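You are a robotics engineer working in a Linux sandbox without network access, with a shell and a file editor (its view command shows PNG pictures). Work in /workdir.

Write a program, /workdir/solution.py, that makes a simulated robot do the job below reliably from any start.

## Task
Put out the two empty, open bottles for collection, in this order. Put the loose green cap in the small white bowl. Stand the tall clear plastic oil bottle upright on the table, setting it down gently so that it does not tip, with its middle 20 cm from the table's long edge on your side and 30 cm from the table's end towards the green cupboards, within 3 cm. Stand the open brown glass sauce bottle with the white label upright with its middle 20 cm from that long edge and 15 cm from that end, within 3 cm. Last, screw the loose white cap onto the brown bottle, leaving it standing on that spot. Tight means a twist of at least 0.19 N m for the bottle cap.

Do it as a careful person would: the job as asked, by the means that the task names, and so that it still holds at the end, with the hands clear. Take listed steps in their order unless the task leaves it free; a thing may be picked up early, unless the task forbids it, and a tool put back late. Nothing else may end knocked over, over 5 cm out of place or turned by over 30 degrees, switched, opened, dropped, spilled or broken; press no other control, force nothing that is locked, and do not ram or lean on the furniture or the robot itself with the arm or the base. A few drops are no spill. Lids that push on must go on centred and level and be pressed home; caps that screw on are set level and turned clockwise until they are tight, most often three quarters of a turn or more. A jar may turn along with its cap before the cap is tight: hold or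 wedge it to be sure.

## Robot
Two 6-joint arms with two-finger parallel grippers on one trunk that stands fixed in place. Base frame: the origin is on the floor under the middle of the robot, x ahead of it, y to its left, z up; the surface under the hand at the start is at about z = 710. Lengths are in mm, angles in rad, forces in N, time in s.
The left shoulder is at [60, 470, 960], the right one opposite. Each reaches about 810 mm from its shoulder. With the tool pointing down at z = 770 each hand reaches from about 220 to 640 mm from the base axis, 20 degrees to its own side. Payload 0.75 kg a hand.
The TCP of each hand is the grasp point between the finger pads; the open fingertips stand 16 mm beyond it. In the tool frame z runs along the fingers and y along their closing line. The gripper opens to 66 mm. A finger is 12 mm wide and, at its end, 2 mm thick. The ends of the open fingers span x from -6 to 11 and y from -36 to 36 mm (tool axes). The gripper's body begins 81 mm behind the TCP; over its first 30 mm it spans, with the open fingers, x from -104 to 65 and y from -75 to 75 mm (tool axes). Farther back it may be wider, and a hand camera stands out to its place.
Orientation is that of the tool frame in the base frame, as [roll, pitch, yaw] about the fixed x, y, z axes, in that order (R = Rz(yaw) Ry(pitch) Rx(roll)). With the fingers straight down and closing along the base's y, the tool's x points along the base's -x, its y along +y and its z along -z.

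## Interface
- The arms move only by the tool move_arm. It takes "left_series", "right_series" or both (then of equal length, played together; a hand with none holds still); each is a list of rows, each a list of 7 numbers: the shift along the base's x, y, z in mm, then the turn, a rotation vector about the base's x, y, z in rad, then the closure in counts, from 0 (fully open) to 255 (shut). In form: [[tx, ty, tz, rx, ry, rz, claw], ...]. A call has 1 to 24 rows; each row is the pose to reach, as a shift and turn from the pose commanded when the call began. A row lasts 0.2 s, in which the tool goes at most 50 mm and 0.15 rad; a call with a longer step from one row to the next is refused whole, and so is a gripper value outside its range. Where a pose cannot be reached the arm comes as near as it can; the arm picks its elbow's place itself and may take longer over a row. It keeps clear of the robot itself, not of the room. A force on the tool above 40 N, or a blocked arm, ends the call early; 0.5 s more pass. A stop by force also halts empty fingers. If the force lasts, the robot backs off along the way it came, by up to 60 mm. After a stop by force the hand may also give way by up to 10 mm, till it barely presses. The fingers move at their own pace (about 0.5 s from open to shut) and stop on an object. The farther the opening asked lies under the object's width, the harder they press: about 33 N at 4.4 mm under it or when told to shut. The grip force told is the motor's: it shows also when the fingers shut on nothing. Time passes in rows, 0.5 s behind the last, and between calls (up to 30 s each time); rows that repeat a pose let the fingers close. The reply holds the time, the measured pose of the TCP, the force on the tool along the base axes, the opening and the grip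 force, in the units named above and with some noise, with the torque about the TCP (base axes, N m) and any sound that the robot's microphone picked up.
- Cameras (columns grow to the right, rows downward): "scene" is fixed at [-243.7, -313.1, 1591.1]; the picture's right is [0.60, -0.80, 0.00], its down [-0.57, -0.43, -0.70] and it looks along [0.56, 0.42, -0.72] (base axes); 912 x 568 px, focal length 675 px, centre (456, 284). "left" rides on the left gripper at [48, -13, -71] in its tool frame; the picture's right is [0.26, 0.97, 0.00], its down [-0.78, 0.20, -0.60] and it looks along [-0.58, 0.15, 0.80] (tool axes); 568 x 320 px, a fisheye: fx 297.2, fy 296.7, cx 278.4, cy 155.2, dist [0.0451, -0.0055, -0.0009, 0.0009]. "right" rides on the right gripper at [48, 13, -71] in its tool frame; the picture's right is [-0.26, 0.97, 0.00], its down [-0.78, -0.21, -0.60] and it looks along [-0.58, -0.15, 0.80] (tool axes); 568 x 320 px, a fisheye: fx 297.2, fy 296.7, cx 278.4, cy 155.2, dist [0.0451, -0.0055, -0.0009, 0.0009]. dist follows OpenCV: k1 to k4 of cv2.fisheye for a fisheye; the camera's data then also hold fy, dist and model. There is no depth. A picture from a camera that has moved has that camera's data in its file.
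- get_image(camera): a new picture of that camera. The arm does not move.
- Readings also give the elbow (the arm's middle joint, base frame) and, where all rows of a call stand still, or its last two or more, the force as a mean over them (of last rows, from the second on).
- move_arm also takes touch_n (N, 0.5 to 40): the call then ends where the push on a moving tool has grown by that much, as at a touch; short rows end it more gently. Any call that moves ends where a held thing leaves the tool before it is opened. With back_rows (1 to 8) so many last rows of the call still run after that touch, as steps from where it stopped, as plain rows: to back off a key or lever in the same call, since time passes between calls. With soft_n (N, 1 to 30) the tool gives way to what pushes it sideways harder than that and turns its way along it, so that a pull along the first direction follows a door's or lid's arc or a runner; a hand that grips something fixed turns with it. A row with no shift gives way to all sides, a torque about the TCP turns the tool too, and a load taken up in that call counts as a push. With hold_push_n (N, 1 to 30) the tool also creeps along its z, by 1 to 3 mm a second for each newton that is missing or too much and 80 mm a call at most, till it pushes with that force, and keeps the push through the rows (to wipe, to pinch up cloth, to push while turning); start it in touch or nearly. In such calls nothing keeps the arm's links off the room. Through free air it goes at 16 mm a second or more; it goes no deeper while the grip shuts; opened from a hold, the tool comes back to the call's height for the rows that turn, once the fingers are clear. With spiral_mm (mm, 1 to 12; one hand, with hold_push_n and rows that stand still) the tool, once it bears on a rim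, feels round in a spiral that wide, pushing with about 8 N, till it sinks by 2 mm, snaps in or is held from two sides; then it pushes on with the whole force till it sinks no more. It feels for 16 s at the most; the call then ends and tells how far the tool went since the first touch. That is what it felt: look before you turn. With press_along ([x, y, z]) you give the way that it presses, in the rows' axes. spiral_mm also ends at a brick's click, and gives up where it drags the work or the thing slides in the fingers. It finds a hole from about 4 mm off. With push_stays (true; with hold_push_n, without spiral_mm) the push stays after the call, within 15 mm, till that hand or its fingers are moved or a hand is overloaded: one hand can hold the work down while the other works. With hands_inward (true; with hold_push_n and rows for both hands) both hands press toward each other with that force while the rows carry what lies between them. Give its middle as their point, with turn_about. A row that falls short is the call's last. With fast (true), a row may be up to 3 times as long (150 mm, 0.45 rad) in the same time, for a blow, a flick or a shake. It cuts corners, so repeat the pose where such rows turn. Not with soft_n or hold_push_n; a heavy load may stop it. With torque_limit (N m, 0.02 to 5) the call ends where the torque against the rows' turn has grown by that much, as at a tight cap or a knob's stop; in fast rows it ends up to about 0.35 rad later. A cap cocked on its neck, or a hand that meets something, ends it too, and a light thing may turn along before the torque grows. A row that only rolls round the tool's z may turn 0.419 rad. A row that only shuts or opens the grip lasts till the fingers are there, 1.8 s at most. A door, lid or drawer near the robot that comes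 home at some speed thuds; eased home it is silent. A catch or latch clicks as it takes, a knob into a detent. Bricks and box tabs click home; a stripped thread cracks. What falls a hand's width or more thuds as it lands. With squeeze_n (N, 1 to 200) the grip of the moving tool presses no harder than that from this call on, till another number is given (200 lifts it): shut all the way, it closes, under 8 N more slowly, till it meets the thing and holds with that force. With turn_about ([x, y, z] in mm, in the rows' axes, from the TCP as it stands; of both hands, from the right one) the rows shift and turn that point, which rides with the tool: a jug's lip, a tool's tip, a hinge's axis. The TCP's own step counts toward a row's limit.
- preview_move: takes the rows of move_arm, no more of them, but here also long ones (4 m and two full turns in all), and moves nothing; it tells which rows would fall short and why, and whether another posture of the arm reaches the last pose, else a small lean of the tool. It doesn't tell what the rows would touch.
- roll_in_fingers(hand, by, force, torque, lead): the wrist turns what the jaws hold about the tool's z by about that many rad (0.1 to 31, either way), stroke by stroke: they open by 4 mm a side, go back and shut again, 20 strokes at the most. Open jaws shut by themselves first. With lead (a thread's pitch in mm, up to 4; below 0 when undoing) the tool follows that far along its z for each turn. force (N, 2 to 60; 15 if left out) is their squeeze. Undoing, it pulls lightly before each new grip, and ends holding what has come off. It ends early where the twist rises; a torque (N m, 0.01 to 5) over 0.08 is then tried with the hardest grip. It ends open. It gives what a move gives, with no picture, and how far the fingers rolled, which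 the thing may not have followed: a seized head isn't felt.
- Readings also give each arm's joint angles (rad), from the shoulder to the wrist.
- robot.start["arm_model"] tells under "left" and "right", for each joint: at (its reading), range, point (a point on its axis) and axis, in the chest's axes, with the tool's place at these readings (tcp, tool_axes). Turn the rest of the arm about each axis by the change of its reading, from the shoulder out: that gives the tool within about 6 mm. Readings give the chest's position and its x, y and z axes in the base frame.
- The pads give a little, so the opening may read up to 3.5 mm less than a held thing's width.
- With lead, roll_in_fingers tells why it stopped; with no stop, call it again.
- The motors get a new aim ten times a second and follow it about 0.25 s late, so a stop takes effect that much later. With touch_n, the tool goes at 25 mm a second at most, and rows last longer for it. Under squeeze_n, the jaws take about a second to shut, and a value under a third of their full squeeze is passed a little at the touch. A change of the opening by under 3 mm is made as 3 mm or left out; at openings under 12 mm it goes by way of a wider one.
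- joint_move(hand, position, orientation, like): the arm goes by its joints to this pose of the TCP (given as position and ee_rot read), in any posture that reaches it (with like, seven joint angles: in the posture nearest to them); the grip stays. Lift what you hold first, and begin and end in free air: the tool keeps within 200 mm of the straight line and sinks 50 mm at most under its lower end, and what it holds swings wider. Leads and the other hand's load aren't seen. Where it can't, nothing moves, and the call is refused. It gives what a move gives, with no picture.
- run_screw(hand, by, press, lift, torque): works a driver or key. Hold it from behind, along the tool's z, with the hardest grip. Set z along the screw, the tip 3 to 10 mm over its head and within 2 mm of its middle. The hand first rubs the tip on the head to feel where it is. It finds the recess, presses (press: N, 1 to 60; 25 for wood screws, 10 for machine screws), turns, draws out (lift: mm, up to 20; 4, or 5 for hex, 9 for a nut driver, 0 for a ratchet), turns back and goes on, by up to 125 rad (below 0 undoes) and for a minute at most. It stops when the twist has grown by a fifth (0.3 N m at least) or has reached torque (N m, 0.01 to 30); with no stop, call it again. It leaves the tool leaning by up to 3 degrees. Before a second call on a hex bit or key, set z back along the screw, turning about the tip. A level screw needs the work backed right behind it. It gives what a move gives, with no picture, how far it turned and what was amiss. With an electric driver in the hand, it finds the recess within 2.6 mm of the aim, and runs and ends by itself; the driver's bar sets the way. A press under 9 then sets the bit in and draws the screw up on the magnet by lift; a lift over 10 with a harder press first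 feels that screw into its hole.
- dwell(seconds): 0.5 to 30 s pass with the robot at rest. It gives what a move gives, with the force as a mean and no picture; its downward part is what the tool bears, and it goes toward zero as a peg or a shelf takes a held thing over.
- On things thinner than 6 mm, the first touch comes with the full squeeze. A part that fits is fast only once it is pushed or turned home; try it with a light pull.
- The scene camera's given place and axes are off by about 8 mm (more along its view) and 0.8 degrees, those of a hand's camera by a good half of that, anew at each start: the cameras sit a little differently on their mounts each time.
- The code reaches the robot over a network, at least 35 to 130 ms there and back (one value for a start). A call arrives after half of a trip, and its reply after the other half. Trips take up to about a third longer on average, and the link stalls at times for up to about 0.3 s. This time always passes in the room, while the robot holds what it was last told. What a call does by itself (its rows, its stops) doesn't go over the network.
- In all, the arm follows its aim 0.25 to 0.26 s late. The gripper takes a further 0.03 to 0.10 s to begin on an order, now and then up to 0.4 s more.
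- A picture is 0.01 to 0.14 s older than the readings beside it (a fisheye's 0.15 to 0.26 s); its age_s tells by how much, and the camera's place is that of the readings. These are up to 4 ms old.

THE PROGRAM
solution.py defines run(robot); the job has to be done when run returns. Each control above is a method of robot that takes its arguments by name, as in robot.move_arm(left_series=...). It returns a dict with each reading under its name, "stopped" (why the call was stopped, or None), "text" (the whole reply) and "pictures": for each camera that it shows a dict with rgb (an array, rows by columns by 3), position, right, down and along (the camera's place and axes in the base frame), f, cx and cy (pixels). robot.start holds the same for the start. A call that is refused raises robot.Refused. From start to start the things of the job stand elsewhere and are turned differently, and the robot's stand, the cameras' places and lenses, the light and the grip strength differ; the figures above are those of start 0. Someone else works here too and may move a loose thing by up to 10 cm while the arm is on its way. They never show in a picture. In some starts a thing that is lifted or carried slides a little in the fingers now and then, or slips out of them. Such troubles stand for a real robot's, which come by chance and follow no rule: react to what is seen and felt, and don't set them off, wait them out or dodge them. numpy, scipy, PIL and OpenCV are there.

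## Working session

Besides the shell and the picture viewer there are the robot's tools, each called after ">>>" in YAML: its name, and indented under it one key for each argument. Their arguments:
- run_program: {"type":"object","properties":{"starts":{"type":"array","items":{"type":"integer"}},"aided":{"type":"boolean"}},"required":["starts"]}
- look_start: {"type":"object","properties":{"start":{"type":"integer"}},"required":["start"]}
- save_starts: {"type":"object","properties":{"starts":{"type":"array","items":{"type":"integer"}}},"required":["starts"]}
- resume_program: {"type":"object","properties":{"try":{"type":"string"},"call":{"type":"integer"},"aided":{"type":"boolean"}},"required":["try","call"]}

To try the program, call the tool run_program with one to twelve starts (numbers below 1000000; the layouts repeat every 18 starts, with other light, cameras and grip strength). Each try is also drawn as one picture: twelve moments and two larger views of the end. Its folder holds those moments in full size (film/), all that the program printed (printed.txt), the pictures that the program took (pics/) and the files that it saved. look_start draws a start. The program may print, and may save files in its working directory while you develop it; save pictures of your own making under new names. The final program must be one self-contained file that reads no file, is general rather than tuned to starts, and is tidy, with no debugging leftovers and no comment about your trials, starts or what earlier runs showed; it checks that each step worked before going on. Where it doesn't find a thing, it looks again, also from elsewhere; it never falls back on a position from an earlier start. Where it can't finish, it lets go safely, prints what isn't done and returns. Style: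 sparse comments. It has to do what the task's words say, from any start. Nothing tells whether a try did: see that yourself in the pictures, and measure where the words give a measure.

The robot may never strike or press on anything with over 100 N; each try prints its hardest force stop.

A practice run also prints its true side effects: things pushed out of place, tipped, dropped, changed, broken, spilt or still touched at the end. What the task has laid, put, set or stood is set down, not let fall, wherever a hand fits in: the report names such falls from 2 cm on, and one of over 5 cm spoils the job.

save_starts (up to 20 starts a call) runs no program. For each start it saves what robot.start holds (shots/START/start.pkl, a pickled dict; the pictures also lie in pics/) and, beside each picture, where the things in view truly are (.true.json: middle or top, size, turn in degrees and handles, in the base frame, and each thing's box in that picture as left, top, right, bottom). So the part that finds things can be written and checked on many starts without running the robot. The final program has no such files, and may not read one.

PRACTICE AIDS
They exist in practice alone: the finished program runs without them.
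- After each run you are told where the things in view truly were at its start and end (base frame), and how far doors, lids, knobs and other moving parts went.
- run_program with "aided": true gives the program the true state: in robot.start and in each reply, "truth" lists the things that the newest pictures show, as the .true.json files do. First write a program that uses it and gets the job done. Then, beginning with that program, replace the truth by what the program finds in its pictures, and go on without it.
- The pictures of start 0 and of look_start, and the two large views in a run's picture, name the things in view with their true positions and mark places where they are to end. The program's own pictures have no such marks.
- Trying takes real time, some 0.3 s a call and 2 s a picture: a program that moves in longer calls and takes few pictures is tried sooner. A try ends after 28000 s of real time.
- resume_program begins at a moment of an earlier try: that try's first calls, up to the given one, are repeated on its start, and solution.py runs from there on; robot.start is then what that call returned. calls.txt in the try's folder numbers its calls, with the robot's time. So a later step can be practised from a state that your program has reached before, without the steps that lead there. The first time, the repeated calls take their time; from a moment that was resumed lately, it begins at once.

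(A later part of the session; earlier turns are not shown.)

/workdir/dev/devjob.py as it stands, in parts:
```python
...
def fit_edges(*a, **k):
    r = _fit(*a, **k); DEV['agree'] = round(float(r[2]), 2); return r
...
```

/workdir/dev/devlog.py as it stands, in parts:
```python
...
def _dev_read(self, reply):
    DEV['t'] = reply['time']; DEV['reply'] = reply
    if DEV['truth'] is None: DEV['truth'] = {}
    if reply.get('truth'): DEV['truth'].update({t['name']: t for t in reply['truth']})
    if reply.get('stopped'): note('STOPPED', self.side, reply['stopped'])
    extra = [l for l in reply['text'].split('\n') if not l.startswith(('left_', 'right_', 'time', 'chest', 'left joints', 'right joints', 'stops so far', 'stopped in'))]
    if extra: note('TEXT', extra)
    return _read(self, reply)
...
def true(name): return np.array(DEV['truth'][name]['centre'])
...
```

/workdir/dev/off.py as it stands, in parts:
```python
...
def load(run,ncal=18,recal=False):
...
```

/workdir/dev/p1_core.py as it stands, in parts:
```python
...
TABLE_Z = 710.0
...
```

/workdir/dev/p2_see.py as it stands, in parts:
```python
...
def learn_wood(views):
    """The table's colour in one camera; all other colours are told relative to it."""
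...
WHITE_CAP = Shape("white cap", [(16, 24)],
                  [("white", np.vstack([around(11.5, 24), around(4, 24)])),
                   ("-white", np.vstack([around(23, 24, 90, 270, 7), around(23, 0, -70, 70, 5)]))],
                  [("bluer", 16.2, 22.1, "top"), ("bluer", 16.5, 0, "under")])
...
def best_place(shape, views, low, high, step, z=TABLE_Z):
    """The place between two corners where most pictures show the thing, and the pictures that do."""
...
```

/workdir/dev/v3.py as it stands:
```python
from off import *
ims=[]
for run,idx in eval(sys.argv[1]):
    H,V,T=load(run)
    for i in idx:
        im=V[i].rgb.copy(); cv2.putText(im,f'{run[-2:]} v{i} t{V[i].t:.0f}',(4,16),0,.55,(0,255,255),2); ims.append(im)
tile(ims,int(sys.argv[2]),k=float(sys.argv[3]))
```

```bash
cd /workdir; sed -i "s/'stops so far', 'stopped in'/'stops so far', 'stopped in', 'head pan'/" dev/devlog.py; grep -v "head pan" runs/020_start5/notes.txt | cut -c1-220 | awk '$1>270' | head -40
```

```text
 270.9 RELEASED call 203
 270.9   spot v56 sauce bottle [ 399.  -103.   709.7] err [-4.  -4.  -0.3] fit 0.98 true [403. -99. 810.] yaw -1 tilt 0
 291.5 AROUND ['white cap', 'sauce bottle'] call 214 mortar [609. 297.] e[-1. -3.] | green c [372. 306.] e[-1. -3.] | white b [366. 307.] e[-4. -2.] | oil bot [401.  47.] e[-2. -5.] | sauce b [ 399. -103.] e[-4. -4.] | w
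 305.8   spot v62 white cap None err None fit 0.35 true [ 340. -190.  722.] yaw -90 tilt 0
 305.8 EXC take Trouble('the white cap is not seen where it was') call 219
 307.6 RECOVERED call 220
 334.7 AROUND ['white cap', 'sauce bottle'] call 231 mortar [609. 297.] e[-1. -3.] | green c [372. 306.] e[-1. -3.] | white b [366. 307.] e[-4. -2.] | oil bot [401.  47.] e[-2. -5.] | sauce b [ 399. -103.] e[-4. -4.] | w
 351.5   spot v67 white cap None err None fit 0.27 true [ 340. -190.  722.] yaw -90 tilt 0
 351.5 EXC take Trouble('the white cap is not seen where it was') call 237
 351.5 RECOVERED call 237
 378.6 AROUND ['white cap', 'sauce bottle'] call 248 mortar [609. 297.] e[-1. -3.] | green c [372. 306.] e[-1. -3.] | white b [366. 307.] e[-4. -2.] | oil bot [401.  47.] e[-2. -5.] | sauce b [ 399. -103.] e[-4. -4.] | w
 395.5   spot v72 white cap None err None fit 0.22 true [ 340. -190.  722.] yaw -90 tilt 0
 395.5 EXC take Trouble('the white cap is not seen where it was') call 254
 395.5 RECOVERED call 254
 422.7 AROUND ['white cap', 'sauce bottle'] call 265 mortar [609. 297.] e[-1. -3.] | green c [372. 306.] e[-1. -3.] | white b [366. 307.] e[-4. -2.] | oil bot [401.  47.] e[-2. -5.] | sauce b [ 399. -103.] e[-4. -4.] | w
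 439.4   spot v77 white cap None err None fit 0.26 true [ 340. -190.  722.] yaw -90 tilt 0
 439.4 EXC take Trouble('the white cap is not seen where it was') call 271
 441.1 RECOVERED call 272
 468.1 AROUND ['white cap', 'sauce bottle'] call 283 mortar [609. 297.] e[-1. -3.] | green c [372. 306.] e[-1. -3.] | white b [366. 307.] e[-4. -2.] | oil bot [401.  47.] e[-2. -5.] | sauce b [ 399. -103.] e[-4. -4.] | w
 485.0   spot v82 white cap None err None fit 0.23 true [ 340. -190.  722.] yaw -90 tilt 0
 485.0 EXC take Trouble('the white cap is not seen where it was') call 289
 485.0 RECOVERED call 289
 512.4 AROUND ['white cap', 'sauce bottle'] call 300 mortar [609. 297.] e[-1. -3.] | green c [372. 306.] e[-1. -3.] | white b [366. 307.] e[-4. -2.] | oil bot [401.  47.] e[-2. -5.] | sauce b [ 399. -103.] e[-4. -4.] | w
 529.1   spot v87 white cap None err None fit 0.36 true [ 340. -190.  722.] yaw -90 tilt 0
 529.1 EXC take Trouble('the white cap is not seen where it was') call 306
 529.1 RECOVERED call 306
 556.4 AROUND ['white cap', 'sauce bottle'] call 317 mortar [609. 297.] e[-1. -3.] | green c [372. 306.] e[-1. -3.] | white b [366. 307.] e[-4. -2.] | oil bot [401.  47.] e[-2. -5.] | sauce b [ 399. -103.] e[-4. -4.] | w
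 573.2   spot v92 white cap None err None fit 0.29 true [ 340. -190.  722.] yaw -90 tilt 0
 573.2 EXC take Trouble('the white cap is not seen where it was') call 323
 573.2 RECOVERED call 323
 600.6 AROUND ['white cap', 'sauce bottle'] call 334 mortar [609. 297.] e[-1. -3.] | green c [372. 306.] e[-1. -3.] | white b [366. 307.] e[-4. -2.] | oil bot [401.  47.] e[-2. -5.] | sauce b [ 399. -103.] e[-4. -4.] | w
 617.7   spot v97 white cap None err None fit 0.28 true [ 340. -190.  722.] yaw -90 tilt 0
 617.7 EXC take Trouble('the white cap is not seen where it was') call 340
 617.7 RECOVERED call 340
 645.0 AROUND ['white cap', 'sauce bottle'] call 351 mortar [609. 297.] e[-1. -3.] | green c [372. 306.] e[-1. -3.] | white b [366. 307.] e[-4. -2.] | oil bot [401.  47.] e[-2. -5.] | sauce b [ 399. -103.] e[-4. -4.] | w
 661.7   spot v102 white cap None err None fit 0.37 true [ 340. -190.  722.] yaw -90 tilt 0
 661.7 EXC take Trouble('the white cap is not seen where it was') call 357
 663.3 RECOVERED call 358
 690.6 AROUND ['white cap', 'sauce bottle'] call 369 mortar [609. 297.] e[-1. -3.] | green c [372. 306.] e[-1. -3.] | white b [366. 307.] e[-4. -2.] | oil bot [401.  47.] e[-2. -5.] | sauce b [ 399. -103.] e[-4. -4.] | w
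 707.7   spot v107 white cap None err None fit 0.24 true [ 340. -190.  722.] yaw -90 tilt 0
```

```bash
cd /workdir; for s in 2 8; do echo == $s; grep -v "head pan" runs/020_start$s/notes.txt | cut -c1-200 | sed -n '/TOOK white cap/,$p' | head -70; done
```

```text
== 2
 304.8 TOOK white cap call 217
 306.2   hold v62 white cap pt [0.2 0.6 7.4] w 31.2 foot [ 341.7 -140.6  734.6] err [ 0.7 -0.6  1.6] fit 0.98 true [ 341. -140.  745.] yaw -91 tilt 0
 310.7   hold v63 white cap pt [0.4 0.7 7.4] w 31.2 foot [ 340.8 -138.9  951.9] err [ 0.8 -0.9  0.9] fit 0.91 true [ 340. -138.  963.] yaw -90 tilt 0
 313.7   hold v64 white cap pt [0.3 1.  7.6] w 31.2 foot [402.4 -48.6 945.4] err [ 1.4 -0.6  1.4] fit 0.98 true [401. -48. 956.] yaw -90 tilt 1
 313.7   neck [403.2 -60.5] fit 0.32 cap-neck [ -0.8  11.9 234.4] true [ -1.  -1. 234.]
 322.3   hold v65 white cap pt [-1.   0.4  7.9] w 31.2 foot [403.3 -48.9 937.9] err [ 1.3 -0.9  0.9] fit 0.97 true [402. -48. 949.] yaw 11 tilt 1
 324.9   hold v66 white cap pt [-0.9  1.   7.9] w 31.2 foot [403.8 -60.8 937.4] err [ 1.8 -0.8  1.4] fit 0.96 true [402. -60. 948.] yaw 11 tilt 1
 324.9   neck [403.8 -56.3] fit 0.32 cap-neck [  0.   -4.6 226.3] true [  0. -13. 226.]
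 327.5   hold v67 white cap pt [-0.8  0.9  8. ] w 31.2 foot [404.6 -55.9 921.7] err [ 1.6 -0.9  0.7] fit 0.96 true [403. -55. 933.] yaw 11 tilt 1
 327.5   neck [404.1 -48.5] fit 0.54 cap-neck [  0.5  -7.4 210.7] true [  1.  -8. 211.]
 336.8 LOWERED 1.3 [404.6 -46.8 919.4] F [4.9 5.5 6.2] call 244
 343.4   lean 18 [405.4 -47.2 917.1]  F [-0.7 -1.  17.6] T [7. 0. 1.] w 31.2 q6 -2.738
 345.3   twist [405.3 -47.5 916.4]  F [ 5.5  7.7 21. ] T [-8. 16.  5.] w 31.2 q6 -1.546
 345.3       true [403. -47. 905.] yaw -58 tilt 0 true [403. -47. 810.] yaw 85 tilt 0
 353.6   lean 18 [405.3 -47.4 916.3]  F [ 0.5  1.2 17.9] T [-30.   9.  -4.] w 31.2 q6 -1.538
 355.5   twist [405.3 -47.6 915.6]  F [-3.5 -4.6 14.7] T [31. -5.  6.] w 31.2 q6 -0.346
 355.5       true [403. -47. 904.] yaw -127 tilt 0 true [403. -47. 810.] yaw 85 tilt 0
 357.2   lean 18 [405.1 -47.6 915.4]  F [-2.4 -2.8 16.6] T [ 36. -29.   1.] w 31.2 q6 -0.339
 359.1   twist [404.7 -47.5 914.7]  F [-0.2 -0.5 17.1] T [-18.  26.   3.] w 31.2 q6 0.855
 359.1       true [403. -48. 903.] yaw 164 tilt 0 true [403. -47. 810.] yaw 85 tilt 0
 365.7   lean 31 [403.9 -48.1 907.1]  F [ 0.3  0.6 29.8] T [21. -8.  2.] w 31.0 q6 0.862
 369.2 STOPPED right stopped in row 11 (right hand): the torque grew by the amount asked; the commanded pose is now the measured one
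 369.2   twist [405.1 -49.6 905.8]  F [1.  0.3 0.7] T [ 0. 16. -9.] w 31.0 q6 1.874
 369.2       true [404. -50. 903.] yaw 103 tilt 0 true [404. -51. 810.] yaw 79 tilt 0
 377.6   lean 31 [404.5 -50.2 903.7]  F [ 7.9  8.8 33.4] T [-12.  21.   2.] w 31.0 q6 1.868
 382.2   twist [400.2 -54.9 885.6]  F [-12.4 -17.5  17.2] T [41. 11. 25.] w 27.6 q6 2.855
 382.2       true [398. -57. 903.] yaw 60 tilt 0 true [398. -57. 810.] yaw 36 tilt 0
 387.3 EXC release Trouble('the right hand cannot reach [412. -20. 973.]') call 276
 389.9 RECOVERED call 277
 410.5 AROUND ['white cap', 'sauce bottle'] call 285 mortar [607. 349.] e[-3. -1.] | green c [427. 239.] e[ 1. -2.] | white b [423. 241.] e[-0. -1.] | oil bot [401.  99.] e[-2. -1.] | sauce b [404. -4
 414.9 EXC take Trouble('the right hand cannot reach [ 438.  -30. 1042.]') call 286
 414.9 RECOVERED call 286
 432.0 AROUND ['white cap', 'sauce bottle'] call 293 mortar [607. 349.] e[-3. -1.] | green c [427. 239.] e[ 1. -2.] | white b [423. 241.] e[-0. -1.] | oil bot [401.  99.] e[-2. -1.] | sauce b [404. -4
 436.4 EXC take Trouble('the right hand cannot reach [ 438.  -30. 1042.]') call 294
 436.4 RECOVERED call 294
 453.4 AROUND ['white cap', 'sauce bottle'] call 301 mortar [607. 349.] e[-3. -1.] | green c [427. 239.] e[ 1. -2.] | white b [423. 241.] e[-0. -1.] | oil bot [401.  99.] e[-2. -1.] | sauce b [404. -4
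 457.9 EXC take Trouble('the right hand cannot reach [ 438.  -30. 1042.]') call 302
 457.9 RECOVERED call 302
 474.9 AROUND ['white cap', 'sauce bottle'] call 309 mortar [607. 349.] e[-3. -1.] | green c [427. 239.] e[ 1. -2.] | white b [423. 241.] e[-0. -1.] | oil bot [401.  99.] e[-2. -1.] | sauce b [404. -4
 479.3 EXC take Trouble('the right hand cannot reach [ 438.  -30. 1042.]') call 310
 479.3 RECOVERED call 310
 496.4 AROUND ['white cap', 'sauce bottle'] call 317 mortar [607. 349.] e[-3. -1.] | green c [427. 239.] e[ 1. -2.] | white b [423. 241.] e[-0. -1.] | oil bot [401.  99.] e[-2. -1.] | sauce b [404. -4
 500.8 EXC take Trouble('the right hand cannot reach [ 438.  -30. 1042.]') call 318
 500.8 RECOVERED call 318
 517.9 AROUND ['white cap', 'sauce bottle'] call 325 mortar [607. 349.] e[-3. -1.] | green c [427. 239.] e[ 1. -2.] | white b [423. 241.] e[-0. -1.] | oil bot [401.  99.] e[-2. -1.] | sauce b [404. -4
 522.2 EXC take Trouble('the right hand cannot reach [ 438.  -30. 1042.]') call 326
 522.2 RECOVERED call 326
 539.2 AROUND ['white cap', 'sauce bottle'] call 333 mortar [607. 349.] e[-3. -1.] | green c [427. 239.] e[ 1. -2.] | white b [423. 241.] e[-0. -1.] | oil bot [401.  99.] e[-2. -1.] | sauce b [404. -4
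 543.6 EXC take Trouble('the right hand cannot reach [ 438.  -30. 1042.]') call 334
 543.6 RECOVERED call 334
 560.7 AROUND ['white cap', 'sauce bottle'] call 341 mortar [607. 349.] e[-3. -1.] | green c [427. 239.] e[ 1. -2.] | white b [423. 241.] e[-0. -1.] | oil bot [401.  99.] e[-2. -1.] | sauce b [404. -4
 565.1 EXC take Trouble('the right hand cannot reach [ 438.  -30. 1042.]') call 342
 565.1 RECOVERED call 342
 582.4 AROUND ['white cap', 'sauce bottle'] call 349 mortar [607. 349.] e[-3. -1.] | green c [427. 239.] e[ 1. -2.] | white b [423. 241.] e[-0. -1.] | oil bot [401.  99.] e[-2. -1.] | sauce b [404. -4
 586.8 EXC take Trouble('the right hand cannot reach [ 438.  -30. 1042.]') call 350
 586.8 RECOVERED call 350
 603.9 AROUND ['white cap', 'sauce bottle'] call 357 mortar [607. 349.] e[-3. -1.] | green c [427. 239.] e[ 1. -2.] | white b [423. 241.] e[-0. -1.] | oil bot [401.  99.] e[-2. -1.] | sauce b [404. -4
 608.3 EXC take Trouble('the right hand cannot reach [ 438.  -30. 1042.]') call 358
 608.3 RECOVERED call 358
 625.3 AROUND ['white cap', 'sauce bottle'] call 365 mortar [607. 349.] e[-3. -1.] | green c [427. 239.] e[ 1. -2.] | white b [423. 241.] e[-0. -1.] | oil bot [401.  99.] e[-2. -1.] | sauce b [404. -4
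 625.3 RECOVERED call 365
 629.7 END call 366 cpu 21
== 8
 283.2 TOOK white cap call 204
 284.5   hold v64 white cap pt [0.6 0.4 7.9] w 30.8 foot [ 338.4 -146.1  729.5] err [-1.6 -6.1  0.5] fit 0.98 true [ 340. -140.  741.] yaw -90 tilt 0
 289.2   hold v65 white cap pt [-0.   0.7 10.2] w 30.6 foot [ 337.8 -143.1  949.6] err [-1.2 -6.1  0.6] fit 0.93 true [ 339. -137.  961.] yaw -84 tilt 1
 292.2   hold v66 white cap pt [ 0.6  0.9 10.4] w 30.6 foot [417.9 -58.9 948.6] err [-1.1 -6.9  0.6] fit 0.96 true [419. -52. 960.] yaw -84 tilt 1
 292.2   neck [416.9 -57.9] fit 0.29 cap-neck [  1.   -1.  238.2] true [  1.  -1. 238.]
 301.4   hold v67 white cap pt [-0.8  1.9 10.5] w 30.6 foot [418.8 -61.5 935.4] err [ 0.8 -7.5  0.4] fit 0.96 true [418. -54. 947.] yaw 32 tilt 1
 303.5   hold v68 white cap pt [-0.9  2.  10.2] w 30.6 foot [417.2 -57.2 935.1] err [ 1.2 -7.2  1.1] fit 0.95 true [416. -50. 946.] yaw 32 tilt 1
 303.5   neck [417.8 -58.2] fit 0.54 cap-neck [ -0.6   1.  224.6] true [ -2.   1. 224.]
 305.0   hold v69 white cap pt [-0.8  2.   9.7] w 30.6 foot [417.6 -58.9 922. ] err [ 0.6 -6.9  1. ] fit 0.89 true [417. -52. 933.] yaw 32 tilt 1
 305.0   neck [417.7 -58.3] fit 0.5 cap-neck [ -0.1  -0.6 211.6] true [ -1.  -1. 211.]
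 309.1 LOWERED 16.9 [418.  -55.3 936. ] F [15.5 18.9  4.8] call 224
 310.7   hold v70 white cap pt [-0.5  2.1  9.8] w 30.6 foot [421.6 -54.3 950.4] err [ 0.6 -7.3  0.4] fit 0.95 true [421. -47. 962.] yaw 32 tilt 3
 315.5   hold v71 white cap pt [-0.5  2.1 10.2] w 30.6 foot [418.5 -57.3 935.6] err [ 0.5 -7.3  0.6] fit 0.93 true [418. -50. 947.] yaw 31 tilt 1
 315.5   neck [417.9 -58.2] fit 0.61 cap-neck [  0.6   0.9 225.2] true [  0.   1. 225.]
 317.2   hold v72 white cap pt [-0.6  1.9  9.5] w 30.6 foot [418.2 -57.7 923.5] err [ 1.2 -7.7  1.5] fit 0.91 true [417. -50. 934.] yaw 31 tilt 0
 317.2   neck [417.9 -58.3] fit 0.5 cap-neck [  0.3   0.7 213.1] true [ -1.   1. 212.]
 321.2 LOWERED 16.7 [417.4 -56.  935.6] F [18.4 19.4  9.3] call 238
 322.8   hold v73 white cap pt [-0.8  2.1 10.4] w 30.6 foot [417.3 -57.8 932.8] err [ 0.3 -7.8  0.8] fit 0.91 true [417. -50. 944.] yaw 32 tilt 1
 322.8   hold v74 white cap pt [-0.8  2.1 10.4] w 30.6 foot [417.3 -57.8 932.8] err [ 0.3 -7.8  0.8] fit 0.91 true [417. -50. 944.] yaw 32 tilt 1
 322.8   neck [417.9 -58.2] fit 0.57 cap-neck [ -0.7   0.5 222.4] true [ -1.   1. 222.]
 324.4   hold v75 white cap pt [-0.3  2.3  9.8] w 30.6 foot [418.3 -57.4 922.8] err [ 1.3 -7.4  0.8] fit 0.88 true [417. -50. 934.] yaw 32 tilt 1
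 324.4   neck [418.2 -58.4] fit 0.5 cap-neck [  0.    1.  212.4] true [ -1.   1. 212.]
 327.8 LOWERED 22.0 [420.  -56.4 941.3] F [-17.2 -17.3  -6.6] call 247
 329.4   hold v76 white cap pt [-0.5  2.1 10.3] w 30.6 foot [423.  -57.3 950.6] err [ 1.  -7.3  0.6] fit 0.95 true [422. -50. 962.] yaw 31 tilt 2
 331.0   hold v77 white cap pt [-0.8  2.1 10.2] w 30.6 foot [417.6 -58.  934.1] err [ 0.6 -7.   0.1] fit 0.89 true [417. -51. 946.] yaw 32 tilt 1
 331.0   neck [418.  -58.3] fit 0.61 cap-neck [ -0.4   0.2 223.7] true [ -1.   0. 224.]
 332.5   hold v78 white cap pt [-0.4  2.   9.9] w 30.6 foot [418.9 -58.  921.3] err [ 0.9 -7.   1.3] fit 0.86 true [418. -51. 932.] yaw 32 tilt 1
 332.5   neck [418.1 -58.2] fit 0.54 cap-neck [  0.8   0.3 210.8] true [  0.   0. 210.]
 336.5 LOWERED 16.3 [415.4 -56.1 935.7] F [19.6 23.7  8.2] call 258
 338.1   hold v79 white cap pt [-0.8  2.  10.5] w 30.6 foot [416.8 -58.6 939. ] err [ 0.8 -7.6 -0. ] fit 0.96 true [416. -51. 951.] yaw 31 tilt 2
 339.2   hold v80 white cap pt [-0.5  1.9 10.5] w 30.6 foot [417.7 -57.6 935. ] err [ 0.7 -7.6  0. ] fit 0.96 true [417. -50. 947.] yaw 32 tilt 1
 339.2   neck [418.  -58.1] fit 0.57 cap-neck [ -0.3   0.5 224.6] true [ -1.   1. 225.]
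 341.9   hold v81 white cap pt [-0.7  2.4  9.8] w 30.6 foot [418.7 -57.7 920.5] err [ 0.7 -7.7  1.5] fit 0.89 true [418. -50. 931.] yaw 32 tilt 1
 341.9   neck [418.1 -58.5] fit 0.54 cap-neck [  0.6   0.7 210.1] true [  0.   1. 209.]
 346.8 LOWERED 16.8 [418.6 -52.9 936. ] F [18.1 21.  11. ] call 271
 348.4   hold v82 white cap pt [-0.4  1.7  9.8] w 30.6 foot [421.6 -51.3 943.9] err [ 0.6 -7.3  0.9] fit 0.91 true [421. -44. 955.] yaw 32 tilt 3
 349.8   hold v83 white cap pt [-0.6  2.  10.1] w 30.6 foot [418.  -58.4 932.8] err [ 1.  -7.4  0.8] fit 0.93 true [417. -51. 944.] yaw 31 tilt 1
 349.8   neck [418.1 -58.1] fit 0.54 cap-neck [ -0.1  -0.2 222.4] true [ -1.   0. 222.]
 351.3   hold v84 white cap pt [-0.5  1.9  9.4] w 30.6 foot [418.2 -58.6 922.6] err [ 1.2 -6.6  1.6] fit 0.89 true [417. -52. 933.] yaw 31 tilt 1
 351.3   neck [417.9 -58.1] fit 0.5 cap-neck [  0.3  -0.5 212.2] true [ -1.  -1. 211.]
 356.2 LOWERED 16.9 [416.9 -59.2 935.7] F [-18.7 -20.5  -4. ] call 283
 357.8   hold v85 white cap pt [-0.5  1.9 10.4] w 30.6 foot [417.2 -60.3 937.4] err [ 1.2 -7.3  0.4] fit 0.93 true [416. -53. 949.] yaw 32 tilt 1
 386.1 LOWERED -0.2 [ 340.6 -145.2  735.7] F [ 5.9  8.8 20. ] call 305
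 393.4 RELEASED call 310
 396.6 RECOVERED call 311
 419.2 AROUND ['white cap', 'sauce bottle'] call 322 mortar [607. 338.] e[ -3. -12.] | green c [393. 395.] e[ 6. -4.] | white b [388. 392.] e[ 4. -5.] | oil bot [405.  96.] e[-2. -1.] | sauce b [418. 
 433.1   spot v91 white cap [ 340.3 -144.4  709.3] err [-1.7 -5.4 -0.7] fit 0.81 true [ 342. -139.  722.] yaw -83 tilt 0
 435.2   spot v92 white cap [ 340.1 -145.   710. ] err [-1.9 -6.   0. ] fit 0.95 true [ 342. -139.  722.] yaw -83 tilt 0
 438.5   spot v93 white cap [ 340.1 -145.5  710.1] err [-1.9 -6.5  0.1] fit 0.97 true [ 342. -139.  722.] yaw -83 tilt 0
 440.0   hold v94 white cap pt [1.4 0.7 7.6] w 30.6 foot [ 339.4 -146.   710.5] err [-1.6 -6.   0.5] fit 0.98 true [ 341. -140.  722.] yaw -84 tilt 0
 440.0 TOOK white cap call 335
 441.3   hold v95 white cap pt [1.2 0.7 7.2] w 30.6 foot [ 339.2 -146.4  729.9] err [-1.8 -6.4  0.9] fit 0.98 true [ 341. -140.  741.] yaw -84 tilt 1
 446.0   hold v96 white cap pt [1.2 0.5 7.2] w 30.6 foot [ 339.1 -144.5  951.4] err [-1.9 -6.5  0.4] fit 0.89 true [ 341. -138.  963.] yaw -83 tilt 0
 448.9   hold v97 white cap pt [1.4 0.6 7.3] w 30.6 foot [417.9 -58.9 948. ] err [-1.1 -6.9  1. ] fit 0.96 true [419. -52. 959.] yaw -84 tilt 1
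 448.9   neck [415.  -69.7] fit 0.25 cap-neck [  2.9  10.8 237.9] true [  1.  -1. 237.]
 458.1   hold v98 white cap pt [ 0.3  2.1 10. ] w 30.6 foot [420.2 -60.2 940.8] err [ 1.2 -7.2  0.8] fit 0.91 true [419. -53. 952.] yaw 32 tilt 0
 460.7   hold v99 white cap pt [ 0.1  2.1 10. ] w 30.6 foot [414.9 -70.3 934.9] err [ 0.9 -7.3  0.9] fit 0.93 true [414. -63. 946.] yaw 32 tilt 2
 460.7   neck [415.6 -66.1] fit 0.32 cap-neck [ -0.7  -4.2 224.8] true [ -4. -12. 224.]
 463.4   hold v100 white cap pt [0.4 2.  9. ] w 30.6 foot [415.5 -65.2 923.5] err [ 0.5 -7.2  1.5] fit 0.86 true [415. -58. 934.] yaw 32 tilt 2
 463.4   neck [417.7 -58.6] fit 0.96 cap-neck [ -2.2  -6.6 213.4] true [ -3.  -7. 212.]
 469.8 LOWERED 5.1 [416.8 -56.5 923.2] F [2.8 2.  6.1] call 359
 477.7   lean 18 [417.2 -56.8 918.5]  F [ 4.   3.9 19.6] T [-21.  21.  -4.] w 30.6 q6 -2.758
 479.5   twist [417.1 -56.6 917.7]  F [-13.2 -16.4  11.2] T [ 47. -21.   6.] w 30.6 q6 -1.567
 479.5       true [418. -51. 905.] yaw -36 tilt 0 true [418. -51. 810.] yaw -2 tilt 0
 486.0   lean 18 [417.3 -56.8 917.6]  F [-3.2 -4.4 17.4] T [ 39. -37.  -2.] w 30.6 q6 -1.562
 487.8   twist [416.9 -56.9 916.9]  F [14.3 15.2 26.5] T [-33.  41.   7.] w 30.6 q6 -0.367
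 487.8       true [417. -52. 904.] yaw -105 tilt 0 true [417. -52. 810.] yaw -2 tilt 0
 492.6   lean 18 [416.8 -57.1 916.9]  F [-3.3 -4.9 16.4] T [ 40. -22.   7.] w 30.6 q6 -0.360
 494.4   twist [416.2 -56.9 916.1]  F [-10.6 -12.8  13.6] T [ 46. -22.   8.] w 30.6 q6 0.829
 494.4       true [416. -52. 903.] yaw -173 tilt 1 true [417. -52. 810.] yaw -4 tilt 0
```

```bash
cd /workdir; grep -v "head pan" runs/020_start4/notes.txt | cut -c1-200 | sed -n '/PLAN oil/,$p' | head -22; cd dev; python v3.py "[('020_start4',[34,35,36,37]),('020_start5',[62,67]),('020_start2',[64,66]),('020_start8',[66,69])]" 2 1.0; python - <<'E'
from off import *
H,V,T=load('020_start4')
for s in H: print(s,H[s].limits.round(2).tolist())
E
```

```text
 146.8 PLAN oil bottle right lean 0.75 headings 0.64 0.76
 153.6   spot v30 oil bottle [602.8 -62.5 706. ] err [ 1.8 -2.5 -4. ] fit 1.0 true [601. -60. 846.] yaw -90 tilt 0
 155.5   spot v31 oil bottle [604.5 -61.1 706.1] err [ 3.5 -1.1 -3.9] fit 1.0 true [601. -60. 846.] yaw -90 tilt 0
 157.2   spot v32 oil bottle [602.1 -62.5 706.7] err [ 1.1 -2.5 -3.3] fit 1.0 true [601. -60. 846.] yaw -90 tilt 0
 158.6   spot v33 oil bottle [601.7 -62.7 706.7] err [ 0.7 -2.7 -3.3] fit 0.93 true [601. -60. 846.] yaw -90 tilt 0
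 160.1   spot v34 oil bottle [601.7 -62.6 707.1] err [ 0.7 -2.6 -2.9] fit 0.9 true [601. -60. 846.] yaw -90 tilt 0
 161.8   hold v35 oil bottle pt [ 3.2  0.6 -0.5] w 30.0 foot [600.9 -61.7 707.2] err [-0.1 -1.7 -3.8] fit 1.0 true [601. -60. 847.] yaw -90 tilt 1
 161.8 TOOK oil bottle call 109
 161.8 ROUTE [(600, -61, 730), (549, -56, 730), (498, -50, 730)]
 163.1   hold v36 oil bottle pt [ 2.8  0.7 -0.2] w 29.0 foot [602.2 -60.6 729.7] err [-0.8 -0.6 18.7] fit 0.29 true [603. -60. 847.] yaw -91 tilt 1
 164.9   hold v37 oil bottle pt [ 1.7 -3.7  0.9] w 29.0 foot [555.5 -61.3 731.5] err [-9.5 -9.3 18.5] fit 0.15 true [565. -52. 849.] yaw -87 tilt 7
 166.8 EXC check_hold Trouble('the oil bottle slipped out of the fingers') call 114
 173.2 RECOVERED call 117
 250.2 FIND_ALL missing ['oil bottle']
 322.2 FIND_ALL missing ['oil bottle']
 322.2 EXC look_around Trouble('the oil bottle was not found') call 205
 322.2 RECOVERED call 205
 334.6 END call 206 cpu 32
left [[-3.05, 3.05], [-1.82, 1.22], [0.03, 3.11], [-3.05, 3.05], [-1.83, 2.2], [-3.05, 3.05]]
right [[-3.05, 3.05], [-1.82, 1.22], [0.03, 3.11], [-3.05, 3.05], [-1.83, 2.2], [-3.05, 3.05]]
```

View /tmp/a.png

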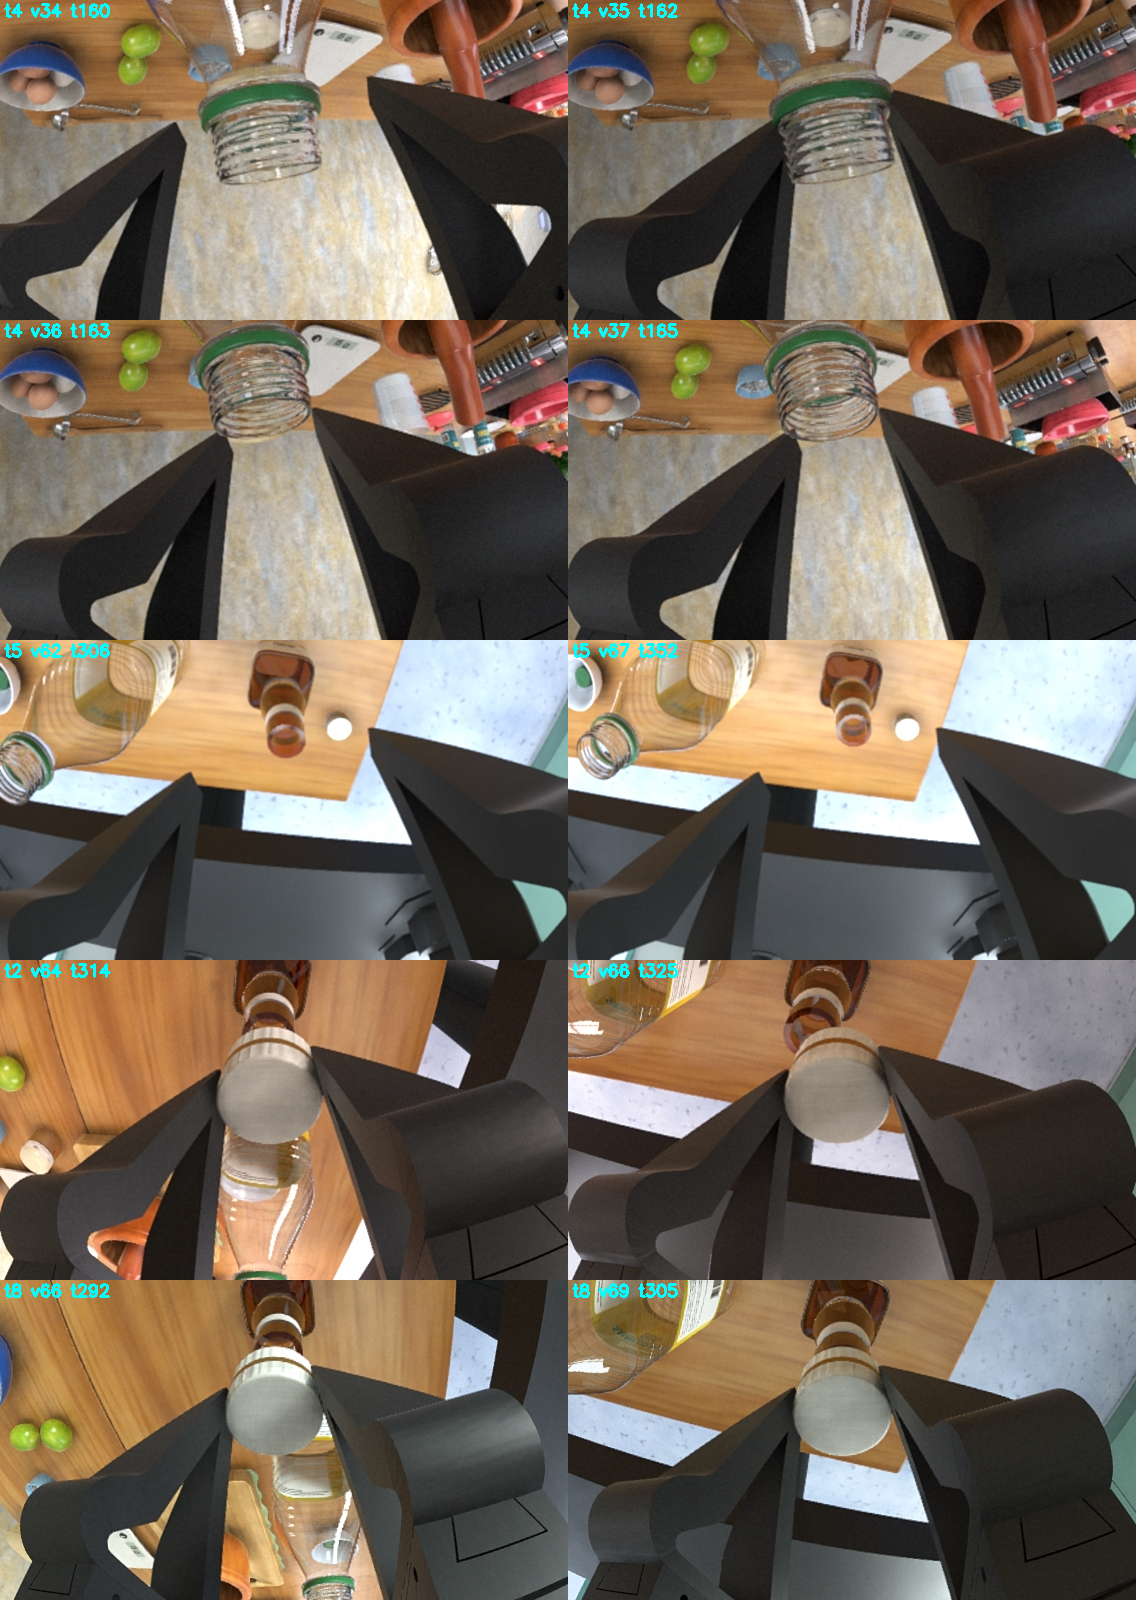

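```bash
cd /workdir; sed -n 215,222p runs/020_start5/calls.txt | cut -c1-260; cd dev; python - <<'E'
from off import *
H,V,T=load('020_start5')
for i in (61,62,67): print(i,V[i].tool_p,V[i].q.round(2).tolist(),V[i].tool_R[:,2].round(2).tolist(), np.arctan2(-V[i].tool_R[0,1],V[i].tool_R[1,1]))
E
grep -v "head pan" ../runs/020_start5/notes.txt | grep -c TEXT; grep -v "head pan" ../runs/020_start5/notes.txt | grep TEXT | head -3|cut -c1-300; grep "head pan" ../runs/020_start5/notes.txt | grep -v "TEXT \['head pan, tilt: \[0.262, 0.838\]'\]" | head -5 | cut -c1-400
```

```text
215 301.1 s move_arm
216 304.4 s move_arm
217 305.8 s move_arm
218 305.9 s get_image
219 307.6 s move_arm
220 312.3 s move_arm
221 317.0 s move_arm
222 319.9 s move_arm
61 [ 352.8 -137.  1041.7] [1.02, 0.05, 1.65, -0.42, 1.09, 0.95] [0.47, 0.08, -0.88] 0.19069339731564838
62 [ 435.6  -84.7 1016. ] [0.8, 0.86, 0.35, -0.02, 1.95, -2.75] [-0.04, -0.03, -1.0] -2.7164888044853464
67 [ 432.7  -86.8 1035.7] [0.81, 0.8, 0.4, -0.03, 1.92, -2.75] [-0.0, -0.01, -1.0] -2.716285350740711
0
```

```bash
cd /workdir; grep BEARINGS runs/020_start*/notes.txt | sed 's/.*sauce b/sauce b/' | cut -c1-200; cd dev; cat > c11.py <<'E'
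from off import *
for run in ['020_start%d'%i for i in (0,1,2,4,5,6,7,8)]:
    H,V,T=load(run); V=V[:18]
    for h in H.values(): learn_wood([v for v in V if v.hand is h])
    for v in V: v.maps=v.clear=None
    neck=T['fish sauce bottle'][:2]; cap=T['bottle cap'][:2]
    out=[]
    for c,z in ((neck,TABLE_Z+184),(cap,TABLE_Z)):
        p,votes,seen=best_place(WHITE_CAP,V,c-15,c+15,6,z)
        a=fit_edges(WHITE_CAP,seen,np.r_[p,z])[2] if seen else 0
        out.append('votes %.1f seen %d agree %.2f'%(votes,len(seen),a))
    print(run,out)
E
python c11.py
```

```text
sauce b [ 598. -210.] e[-1. -3.] | white c [ 339. -194.] e[-1. -4.]
sauce b [ 535. -187.] e[ 1. -6.] | white c [ 341. -195.] e[ 1. -5.]
sauce b [488. -50.] e[ 0. -2.] | white c [ 341. -141.] e[ 1. -1.]
sauce b [ 594. -239.] e[-2. -3.] | white c [ 438. -293.] e[-2. -3.]
sauce b [ 615. -144.] e[-5. -3.] | white c [ 622. -145.] e[282.  45.]
sauce b [ 578. -211.] e[-5. -9.] | white c [ 335. -196.] e[-5. -6.]
sauce b [ 573. -158.] e[-6.  2.] | white c [ 384. -239.] e[-6.  1.]
sauce b [490. -83.] e[ 1. -7.] | white c [ 340. -145.] e[-0. -5.]
020_start0 ['votes 0.5 seen 1 agree 0.60', 'votes 6.9 seen 9 agree 0.93']
020_start1 ['votes 0.1 seen 2 agree 0.35', 'votes 8.0 seen 10 agree 0.93']
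020_start2 ['votes -0.3 seen 2 agree 0.32', 'votes 8.5 seen 11 agree 0.93']
020_start4 ['votes 1.1 seen 4 agree 0.26', 'votes 6.5 seen 9 agree 0.92']
020_start5 ['votes 0.9 seen 3 agree 0.45', 'votes 8.6 seen 11 agree 0.89']
020_start6 ['votes 1.4 seen 4 agree 0.32', 'votes 8.8 seen 11 agree 0.95']
020_start7 ['votes 0.0 seen 2 agree 0.43', 'votes 6.4 seen 8 agree 0.94']
020_start8 ['votes -0.1 seen 2 agree 0.18', 'votes 8.7 seen 11 agree 0.89']
```

```bash
cd /workdir; ls shots | tr '\n' ' '; cd dev; python - <<'E'
import pickle,glob,json,numpy as np,os
np.set_printoptions(precision=0,suppress=True)
for d in sorted(glob.glob('/workdir/shots/*'),key=lambda s:int(os.path.basename(s))):
    T={}
    for f in glob.glob(d+'/**/*.true.json',recursive=True):
        j=json.load(open(f)); j=j if isinstance(j,list) else j.get('things',j)
        for t in j: T[t['name']]=np.array(t.get('centre',t.get('top',t.get('middle'))))
    if 'bottle cap' not in T: print(d,'no cap',list(T)[:5]); continue
    c=T['bottle cap'][:2]-[140,60]; g=c+[200,150]
    print(os.path.basename(d),'corner',c,'sauce goal',g,'L %.0f R %.0f'%(np.linalg.norm(g-[60,470]),np.linalg.norm(g-[60,-470])))
E
```

```text
0 1 10 11 12 13 14 15 16 17 18 19 2 20 21 22 23 24 25 26 27 28 29 3 30 31 32 33 34 35 36 37 4 5 6 7 8 9 0 corner [ 200. -250.] sauce goal [ 400. -100.] L 664 R 502
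1 corner [ 200. -250.] sauce goal [ 400. -100.] L 664 R 502
2 corner [ 200. -200.] sauce goal [400. -50.] L 621 R 540
3 corner [ 250. -300.] sauce goal [ 450. -150.] L 732 R 504
4 corner [ 300. -350.] sauce goal [ 500. -200.] L 802 R 516
5 corner [ 200. -250.] sauce goal [ 400. -100.] L 664 R 502
6 corner [ 200. -250.] sauce goal [ 400. -100.] L 664 R 502
7 corner [ 250. -300.] sauce goal [ 450. -150.] L 732 R 504
8 corner [ 200. -200.] sauce goal [400. -50.] L 621 R 540
9 corner [ 200. -250.] sauce goal [ 400. -100.] L 664 R 502
10 corner [ 150. -300.] sauce goal [ 350. -150.] L 684 R 432
11 corner [ 150. -300.] sauce goal [ 350. -150.] L 684 R 432
12 corner [ 250. -300.] sauce goal [ 450. -150.] L 732 R 504
13 corner [ 200. -250.] sauce goal [ 400. -100.] L 664 R 502
14 corner [ 200. -250.] sauce goal [ 400. -100.] L 664 R 502
15 corner [ 200. -250.] sauce goal [ 400. -100.] L 664 R 502
16 corner [ 150. -300.] sauce goal [ 350. -150.] L 684 R 432
17 corner [ 200. -350.] sauce goal [ 400. -200.] L 751 R 434
18 corner [ 200. -250.] sauce goal [ 400. -100.] L 664 R 502
19 corner [ 200. -250.] sauce goal [ 400. -100.] L 664 R 502
20 corner [ 200. -200.] sauce goal [400. -50.] L 621 R 540
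21 corner [ 250. -300.] sauce goal [ 450. -150.] L 732 R 504
22 corner [ 300. -350.] sauce goal [ 500. -200.] L 802 R 516
23 corner [ 200. -250.] sauce goal [ 400. -100.] L 664 R 502
24 corner [ 200. -250.] sauce goal [ 400. -100.] L 664 R 502
25 corner [ 250. -300.] sauce goal [ 450. -150.] L 732 R 504
26 corner [ 200. -200.] sauce goal [400. -50.] L 621 R 540
27 corner [ 200. -250.] sauce goal [ 400. -100.] L 664 R 502
28 corner [ 150. -300.] sauce goal [ 350. -150.] L 684 R 432
29 corner [ 150. -300.] sauce goal [ 350. -150.] L 684 R 432
30 corner [ 250. -300.] sauce goal [ 450. -150.] L 732 R 504
31 corner [ 200. -250.] sauce goal [ 400. -100.] L 664 R 502
32 corner [ 200. -250.] sauce goal [ 400. -100.] L 664 R 502
33 corner [ 200. -250.] sauce goal [ 400. -100.] L 664 R 502
34 corner [ 150. -300.] sauce goal [ 350. -150.] L 684 R 432
35 corner [ 200. -350.] sauce goal [ 400. -200.] L 751 R 434
36 corner [ 200. -250.] sauce goal [ 400. -100.] L 664 R 502
37 corner [ 200. -250.] sauce goal [ 400. -100.] L 664 R 502
```

```bash
cd /workdir; for s in 6 7 0 1; do echo == $s; grep -v "head pan" runs/020_start$s/notes.txt | cut -c1-150 | sed -n '/TOOK white cap/,$p' | grep -v "hold v\|neck\|AROUND" | head -24; done
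```

```text
== 6
 301.9 TOOK white cap call 222
 340.3 LOWERED -1.3 [397.8 -98.7 917.3] F [ 7.3  9.9 15.8] call 253
 343.4   lean 18 [398.1 -98.8 917.2]  F [-0.7  0.9 16.1] T [-61.   0.   3.] w 30.7 q6 -2.784
 345.3   twist [398.9 -99.3 916.4]  F [-2.1 -1.4 13.1] T [-42.  -6.  13.] w 31.1 q6 -1.593
 345.3       true [403. -93. 905.] yaw 41 tilt 1 true [402. -92. 810.] yaw 160 tilt 1
 353.1   lean 18 [398.8 -98.1 916.1]  F [-8.9 -7.9 11.7] T [  7. -35.   5.] w 31.1 q6 -1.588
 354.9   twist [399.2 -98.1 915.2]  F [ 4.6  7.7 19. ] T [-53.   5.  12.] w 30.7 q6 -0.398
 354.9       true [403. -91. 904.] yaw -28 tilt 0 true [402. -91. 810.] yaw 159 tilt 0
 362.8   lean 18 [398.7 -98.2 914.9]  F [ 9.1 10.8 24.1] T [-46.  20.   4.] w 30.7 q6 -0.384
 364.5   twist [398.7 -98.8 914. ]  F [ 5.   6.1 22.6] T [-68.  16.  12.] w 31.1 q6 0.806
 364.5       true [402. -92. 903.] yaw -97 tilt 0 true [402. -91. 810.] yaw 159 tilt 0
 372.4   lean 31 [397.7 -99.1 910.8]  F [ 5.2  6.5 34.2] T [-33.  -9.   9.] w 31.1 q6 0.812
 376.6 STOPPED right stopped in row 13 (right hand): the torque grew by the amount asked; the commanded pose is now the measured one
 376.6   twist [ 399.5 -101.9  910.3]  F [7.3 6.8 4.6] T [-37.  31.  -4.] w 30.7 q6 2.007
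 376.6       true [403. -95. 903.] yaw -165 tilt 0 true [403. -95. 810.] yaw 150 tilt 0
 384.4   lean 31 [ 399.1 -102.1  908.5]  F [ 4.3  3.8 34.5] T [-35.  20.   9.] w 31.1 q6 2.000
 385.8 STOPPED right stopped in row 3 (right hand): the torque grew by the amount asked; the commanded pose is now the measured one
 385.8   twist [ 398.9 -103.7  908.4]  F [6.5 7.9 4.7] T [-35.  25.  -8.] w 31.1 q6 2.183
 385.8       true [403. -97. 903.] yaw -173 tilt 0 true [403. -97. 810.] yaw 145 tilt 0
 393.1 RELEASED call 290
 393.1   spot v77 white cap [ 398.  -104.3  892.1] err [-5.  -7.3  1.1] fit 0.87 true [403. -97. 903.] yaw -173 tilt 0
 423.1 RECOVERED call 307
 427.4 END call 308 cpu 18
== 7
 295.1 TOOK white cap call 208
 343.4 LOWERED -0.4 [ 386.5 -238.7  732.7] F [ 3.9  2.6 24.8] call 241
 351.6 RELEASED call 246
 354.8 RECOVERED call 247
 386.9   spot v76 white cap [ 386.1 -238.4  709.7] err [-6.9  1.6 -0.3] fit 0.85 true [ 393. -240.  722.] yaw -91 tilt 0
 389.1   spot v77 white cap [ 386.8 -237.9  709.9] err [-6.2  2.1 -0.1] fit 0.95 true [ 393. -240.  722.] yaw -91 tilt 0
 391.5   spot v78 white cap [ 386.3 -238.   709.7] err [-6.7  2.  -0.3] fit 0.96 true [ 393. -240.  722.] yaw -91 tilt 0
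 393.1 TOOK white cap call 270
 432.8 LOWERED 0.0 [ 449.  -143.4  916.7] F [17.8 13.7  4.6] call 300
 437.8   lean 18 [ 448.5 -143.5  916.5]  F [ 1.2  0.1 16.8] T [-11.  -2.  -3.] w 30.8 q6 -2.721
 439.6   twist [ 448.  -144.6  916.1]  F [-7.7 -6.7 12.5] T [  3. -49.   5.] w 30.8 q6 -1.531
 439.6       true [ 455. -148.  905.] yaw 26 tilt 2 true [ 457. -146.  811.] yaw 168 tilt 2
 443.0   lean 18 [ 447.9 -144.3  916. ]  F [ 3.5  1.9 19.1] T [-37.  22.  -2.] w 30.8 q6 -1.522
 444.9   twist [ 447.3 -144.9  915.5]  F [ 0.7 -0.1 16.7] T [-37.  18.   6.] w 30.8 q6 -0.328
 444.9       true [ 453. -149.  905.] yaw -43 tilt 2 true [ 455. -147.  811.] yaw 167 tilt 2
 444.9   lean 18 [ 447.3 -144.9  915.5]  F [ 0.7 -0.1 16.7] T [-37.  18.   6.] w 30.8 q6 -0.328
 446.9   twist [ 447.6 -145.4  914.6]  F [-2.8 -3.7 14.9] T [ -5. -10.   3.] w 30.8 q6 0.869
 446.9       true [ 452. -148.  904.] yaw -112 tilt 2 true [ 455. -146.  811.] yaw 167 tilt 2
 453.6   lean 31 [ 447.9 -145.   913.8]  F [ 0.5 -1.2 30.4] T [-7. 33. -5.] w 30.8 q6 0.881
 458.4 STOPPED right stopped in row 14 (right hand): the torque grew by the amount asked; the commanded pose is now the measured one
 458.4   twist [ 447.7 -148.5  912.4]  F [-3.7 -2.3 -1.4] T [23. -2. -4.] w 30.8 q6 2.157
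 458.4       true [ 453. -150.  903.] yaw 175 tilt 0 true [ 453. -150.  810.] yaw 149 tilt 0
 463.6   lean 31 [ 447.6 -148.8  911.9]  F [ 3.2  2.5 30.4] T [ 4. 24. -2.] w 30.8 q6 2.150
 465.0 STOPPED right stopped in row 3 (right hand): the torque grew by the amount asked; the commanded pose is now the measured one
== 0
 287.0 TOOK white cap call 216
 319.8 LOWERED -1.0 [401.7 -99.8 915.4] F [13.7 14.5  5.4] call 246
 327.6   lean 18 [ 401.6 -100.2  915.3]  F [ 1.9  1.2 17.9] T [-33. -18.   4.] w 30.7 q6 -2.749
 329.3   twist [ 401.6 -101.2  914.4]  F [-0.3 -1.8 17.5] T [-39.  -3.   9.] w 30.7 q6 -1.559
 329.3       true [400. -99. 905.] yaw -38 tilt 1 true [401. -97. 810.] yaw 143 tilt 1
 329.3   lean 18 [ 401.6 -101.2  914.4]  F [-0.3 -1.8 17.5] T [-39.  -3.   9.] w 30.7 q6 -1.559
 331.4   twist [ 401.3 -100.8  913.6]  F [ 0.8  1.1 16.2] T [-38.   7.  10.] w 30.7 q6 -0.354
 331.4       true [400. -98. 904.] yaw -107 tilt 1 true [401. -97. 810.] yaw 143 tilt 1
 331.4   lean 18 [ 401.3 -100.8  913.6]  F [ 0.8  1.1 16.2] T [-38.   7.  10.] w 30.7 q6 -0.354
 333.4   twist [ 401.8 -101.4  912.5]  F [ 2.2  0.  17.6] T [-29. -10.   9.] w 30.7 q6 0.846
 333.4       true [401. -99. 904.] yaw -176 tilt 1 true [401. -97. 810.] yaw 143 tilt 1
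 338.1   lean 31 [ 401.3 -100.6  912.2]  F [ 3.7  1.9 32.6] T [-18. -39.   7.] w 30.7 q6 0.848
 342.2 STOPPED right stopped in row 13 (right hand): the force on the tool passed its limit at 40 N (the readings are from after the stop); the comman
 342.2   twist [ 402.9 -103.9  911.5]  F [-0.4 -0.8  1.6] T [ 7. 25. -9.] w 30.7 q6 2.047
 342.2       true [ 402. -102.  903.] yaw 115 tilt 0 true [ 402. -102.  810.] yaw 129 tilt 0
 349.5 RELEASED call 267
 350.9 RECOVERED call 268
 363.2 EXC take Trouble('the right hand cannot reach [ 438.  -83. 1042.]') call 275
 363.2 RECOVERED call 275
 388.1 EXC take Trouble('the right hand cannot reach [ 438.  -83. 1042.]') call 286
 388.1 RECOVERED call 286
 411.9 EXC take Trouble('the right hand cannot reach [ 438.  -83. 1042.]') call 297
 411.9 RECOVERED call 297
 435.7 EXC take Trouble('the right hand cannot reach [ 438.  -83. 1042.]') call 308
== 1
 292.8 TOOK white cap call 210
 333.1 LOWERED -0.9 [ 404.4 -102.5  918.4] F [10.1  7.5 14.3] call 243
 336.3   lean 18 [ 404.5 -102.5  918.2]  F [ 1.2 -1.  16.6] T [-22.  -6.  -1.] w 30.8 q6 -2.754
 338.0   twist [ 404.1 -102.2  917.5]  F [ 3.6  1.2 19.3] T [-43.  15.   5.] w 31.1 q6 -1.559
 338.0       true [ 402. -100.  905.] yaw 37 tilt 1 true [403. -99. 810.] yaw -77 tilt 0
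 338.0   lean 18 [ 404.1 -102.2  917.5]  F [ 3.6  1.2 19.3] T [-43.  15.   5.] w 31.1 q6 -1.559
 339.9   twist [ 404.7 -102.2  916.8]  F [ 8.7  6.2 19.1] T [-39.  10.   2.] w 31.1 q6 -0.361
 339.9       true [ 402. -100.  904.] yaw -32 tilt 1 true [402. -99. 810.] yaw -77 tilt 1
 346.2   lean 18 [ 404.6 -101.9  916.7]  F [-3.1 -5.8 17.6] T [ -4. -41.   6.] w 30.8 q6 -0.360
 348.0   twist [ 404.4 -102.9  915.7]  F [ 3.1  0.3 19.3] T [ -1. -36.   4.] w 30.8 q6 0.831
 348.0       true [ 401. -100.  903.] yaw -100 tilt 1 true [402. -99. 810.] yaw -77 tilt 1
 354.2 STOPPED right stopped in row 5 (right hand): the force on the tool passed its limit at 40 N (the readings are from after the stop); the command
 354.2   lean 31 [ 405.1 -103.   915.3]  F [ 9.5  8.2 36.4] T [-40.  36.   3.] w 30.8 q6 0.845
 358.4   twist [ 405.2 -104.1  916.2]  F [-2.5 -4.2 -1.7] T [-21.  17.   2.] w 30.8 q6 2.655
 358.4       true [ 403. -100.  904.] yaw 156 tilt 1 true [ 405. -100.  811.] yaw -164 tilt 1
 366.8 RELEASED call 266
 366.8   spot v73 white cap None err None fit 0.22 true [ 406. -108.  903.] yaw 157 tilt 0
 368.4 RECOVERED call 267
 389.6 RECOVERED call 277
 401.2 RECOVERED call 284
 417.9 RECOVERED call 293
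 429.4 RECOVERED call 300
 446.4 RECOVERED call 309
 457.9 RECOVERED call 316
```

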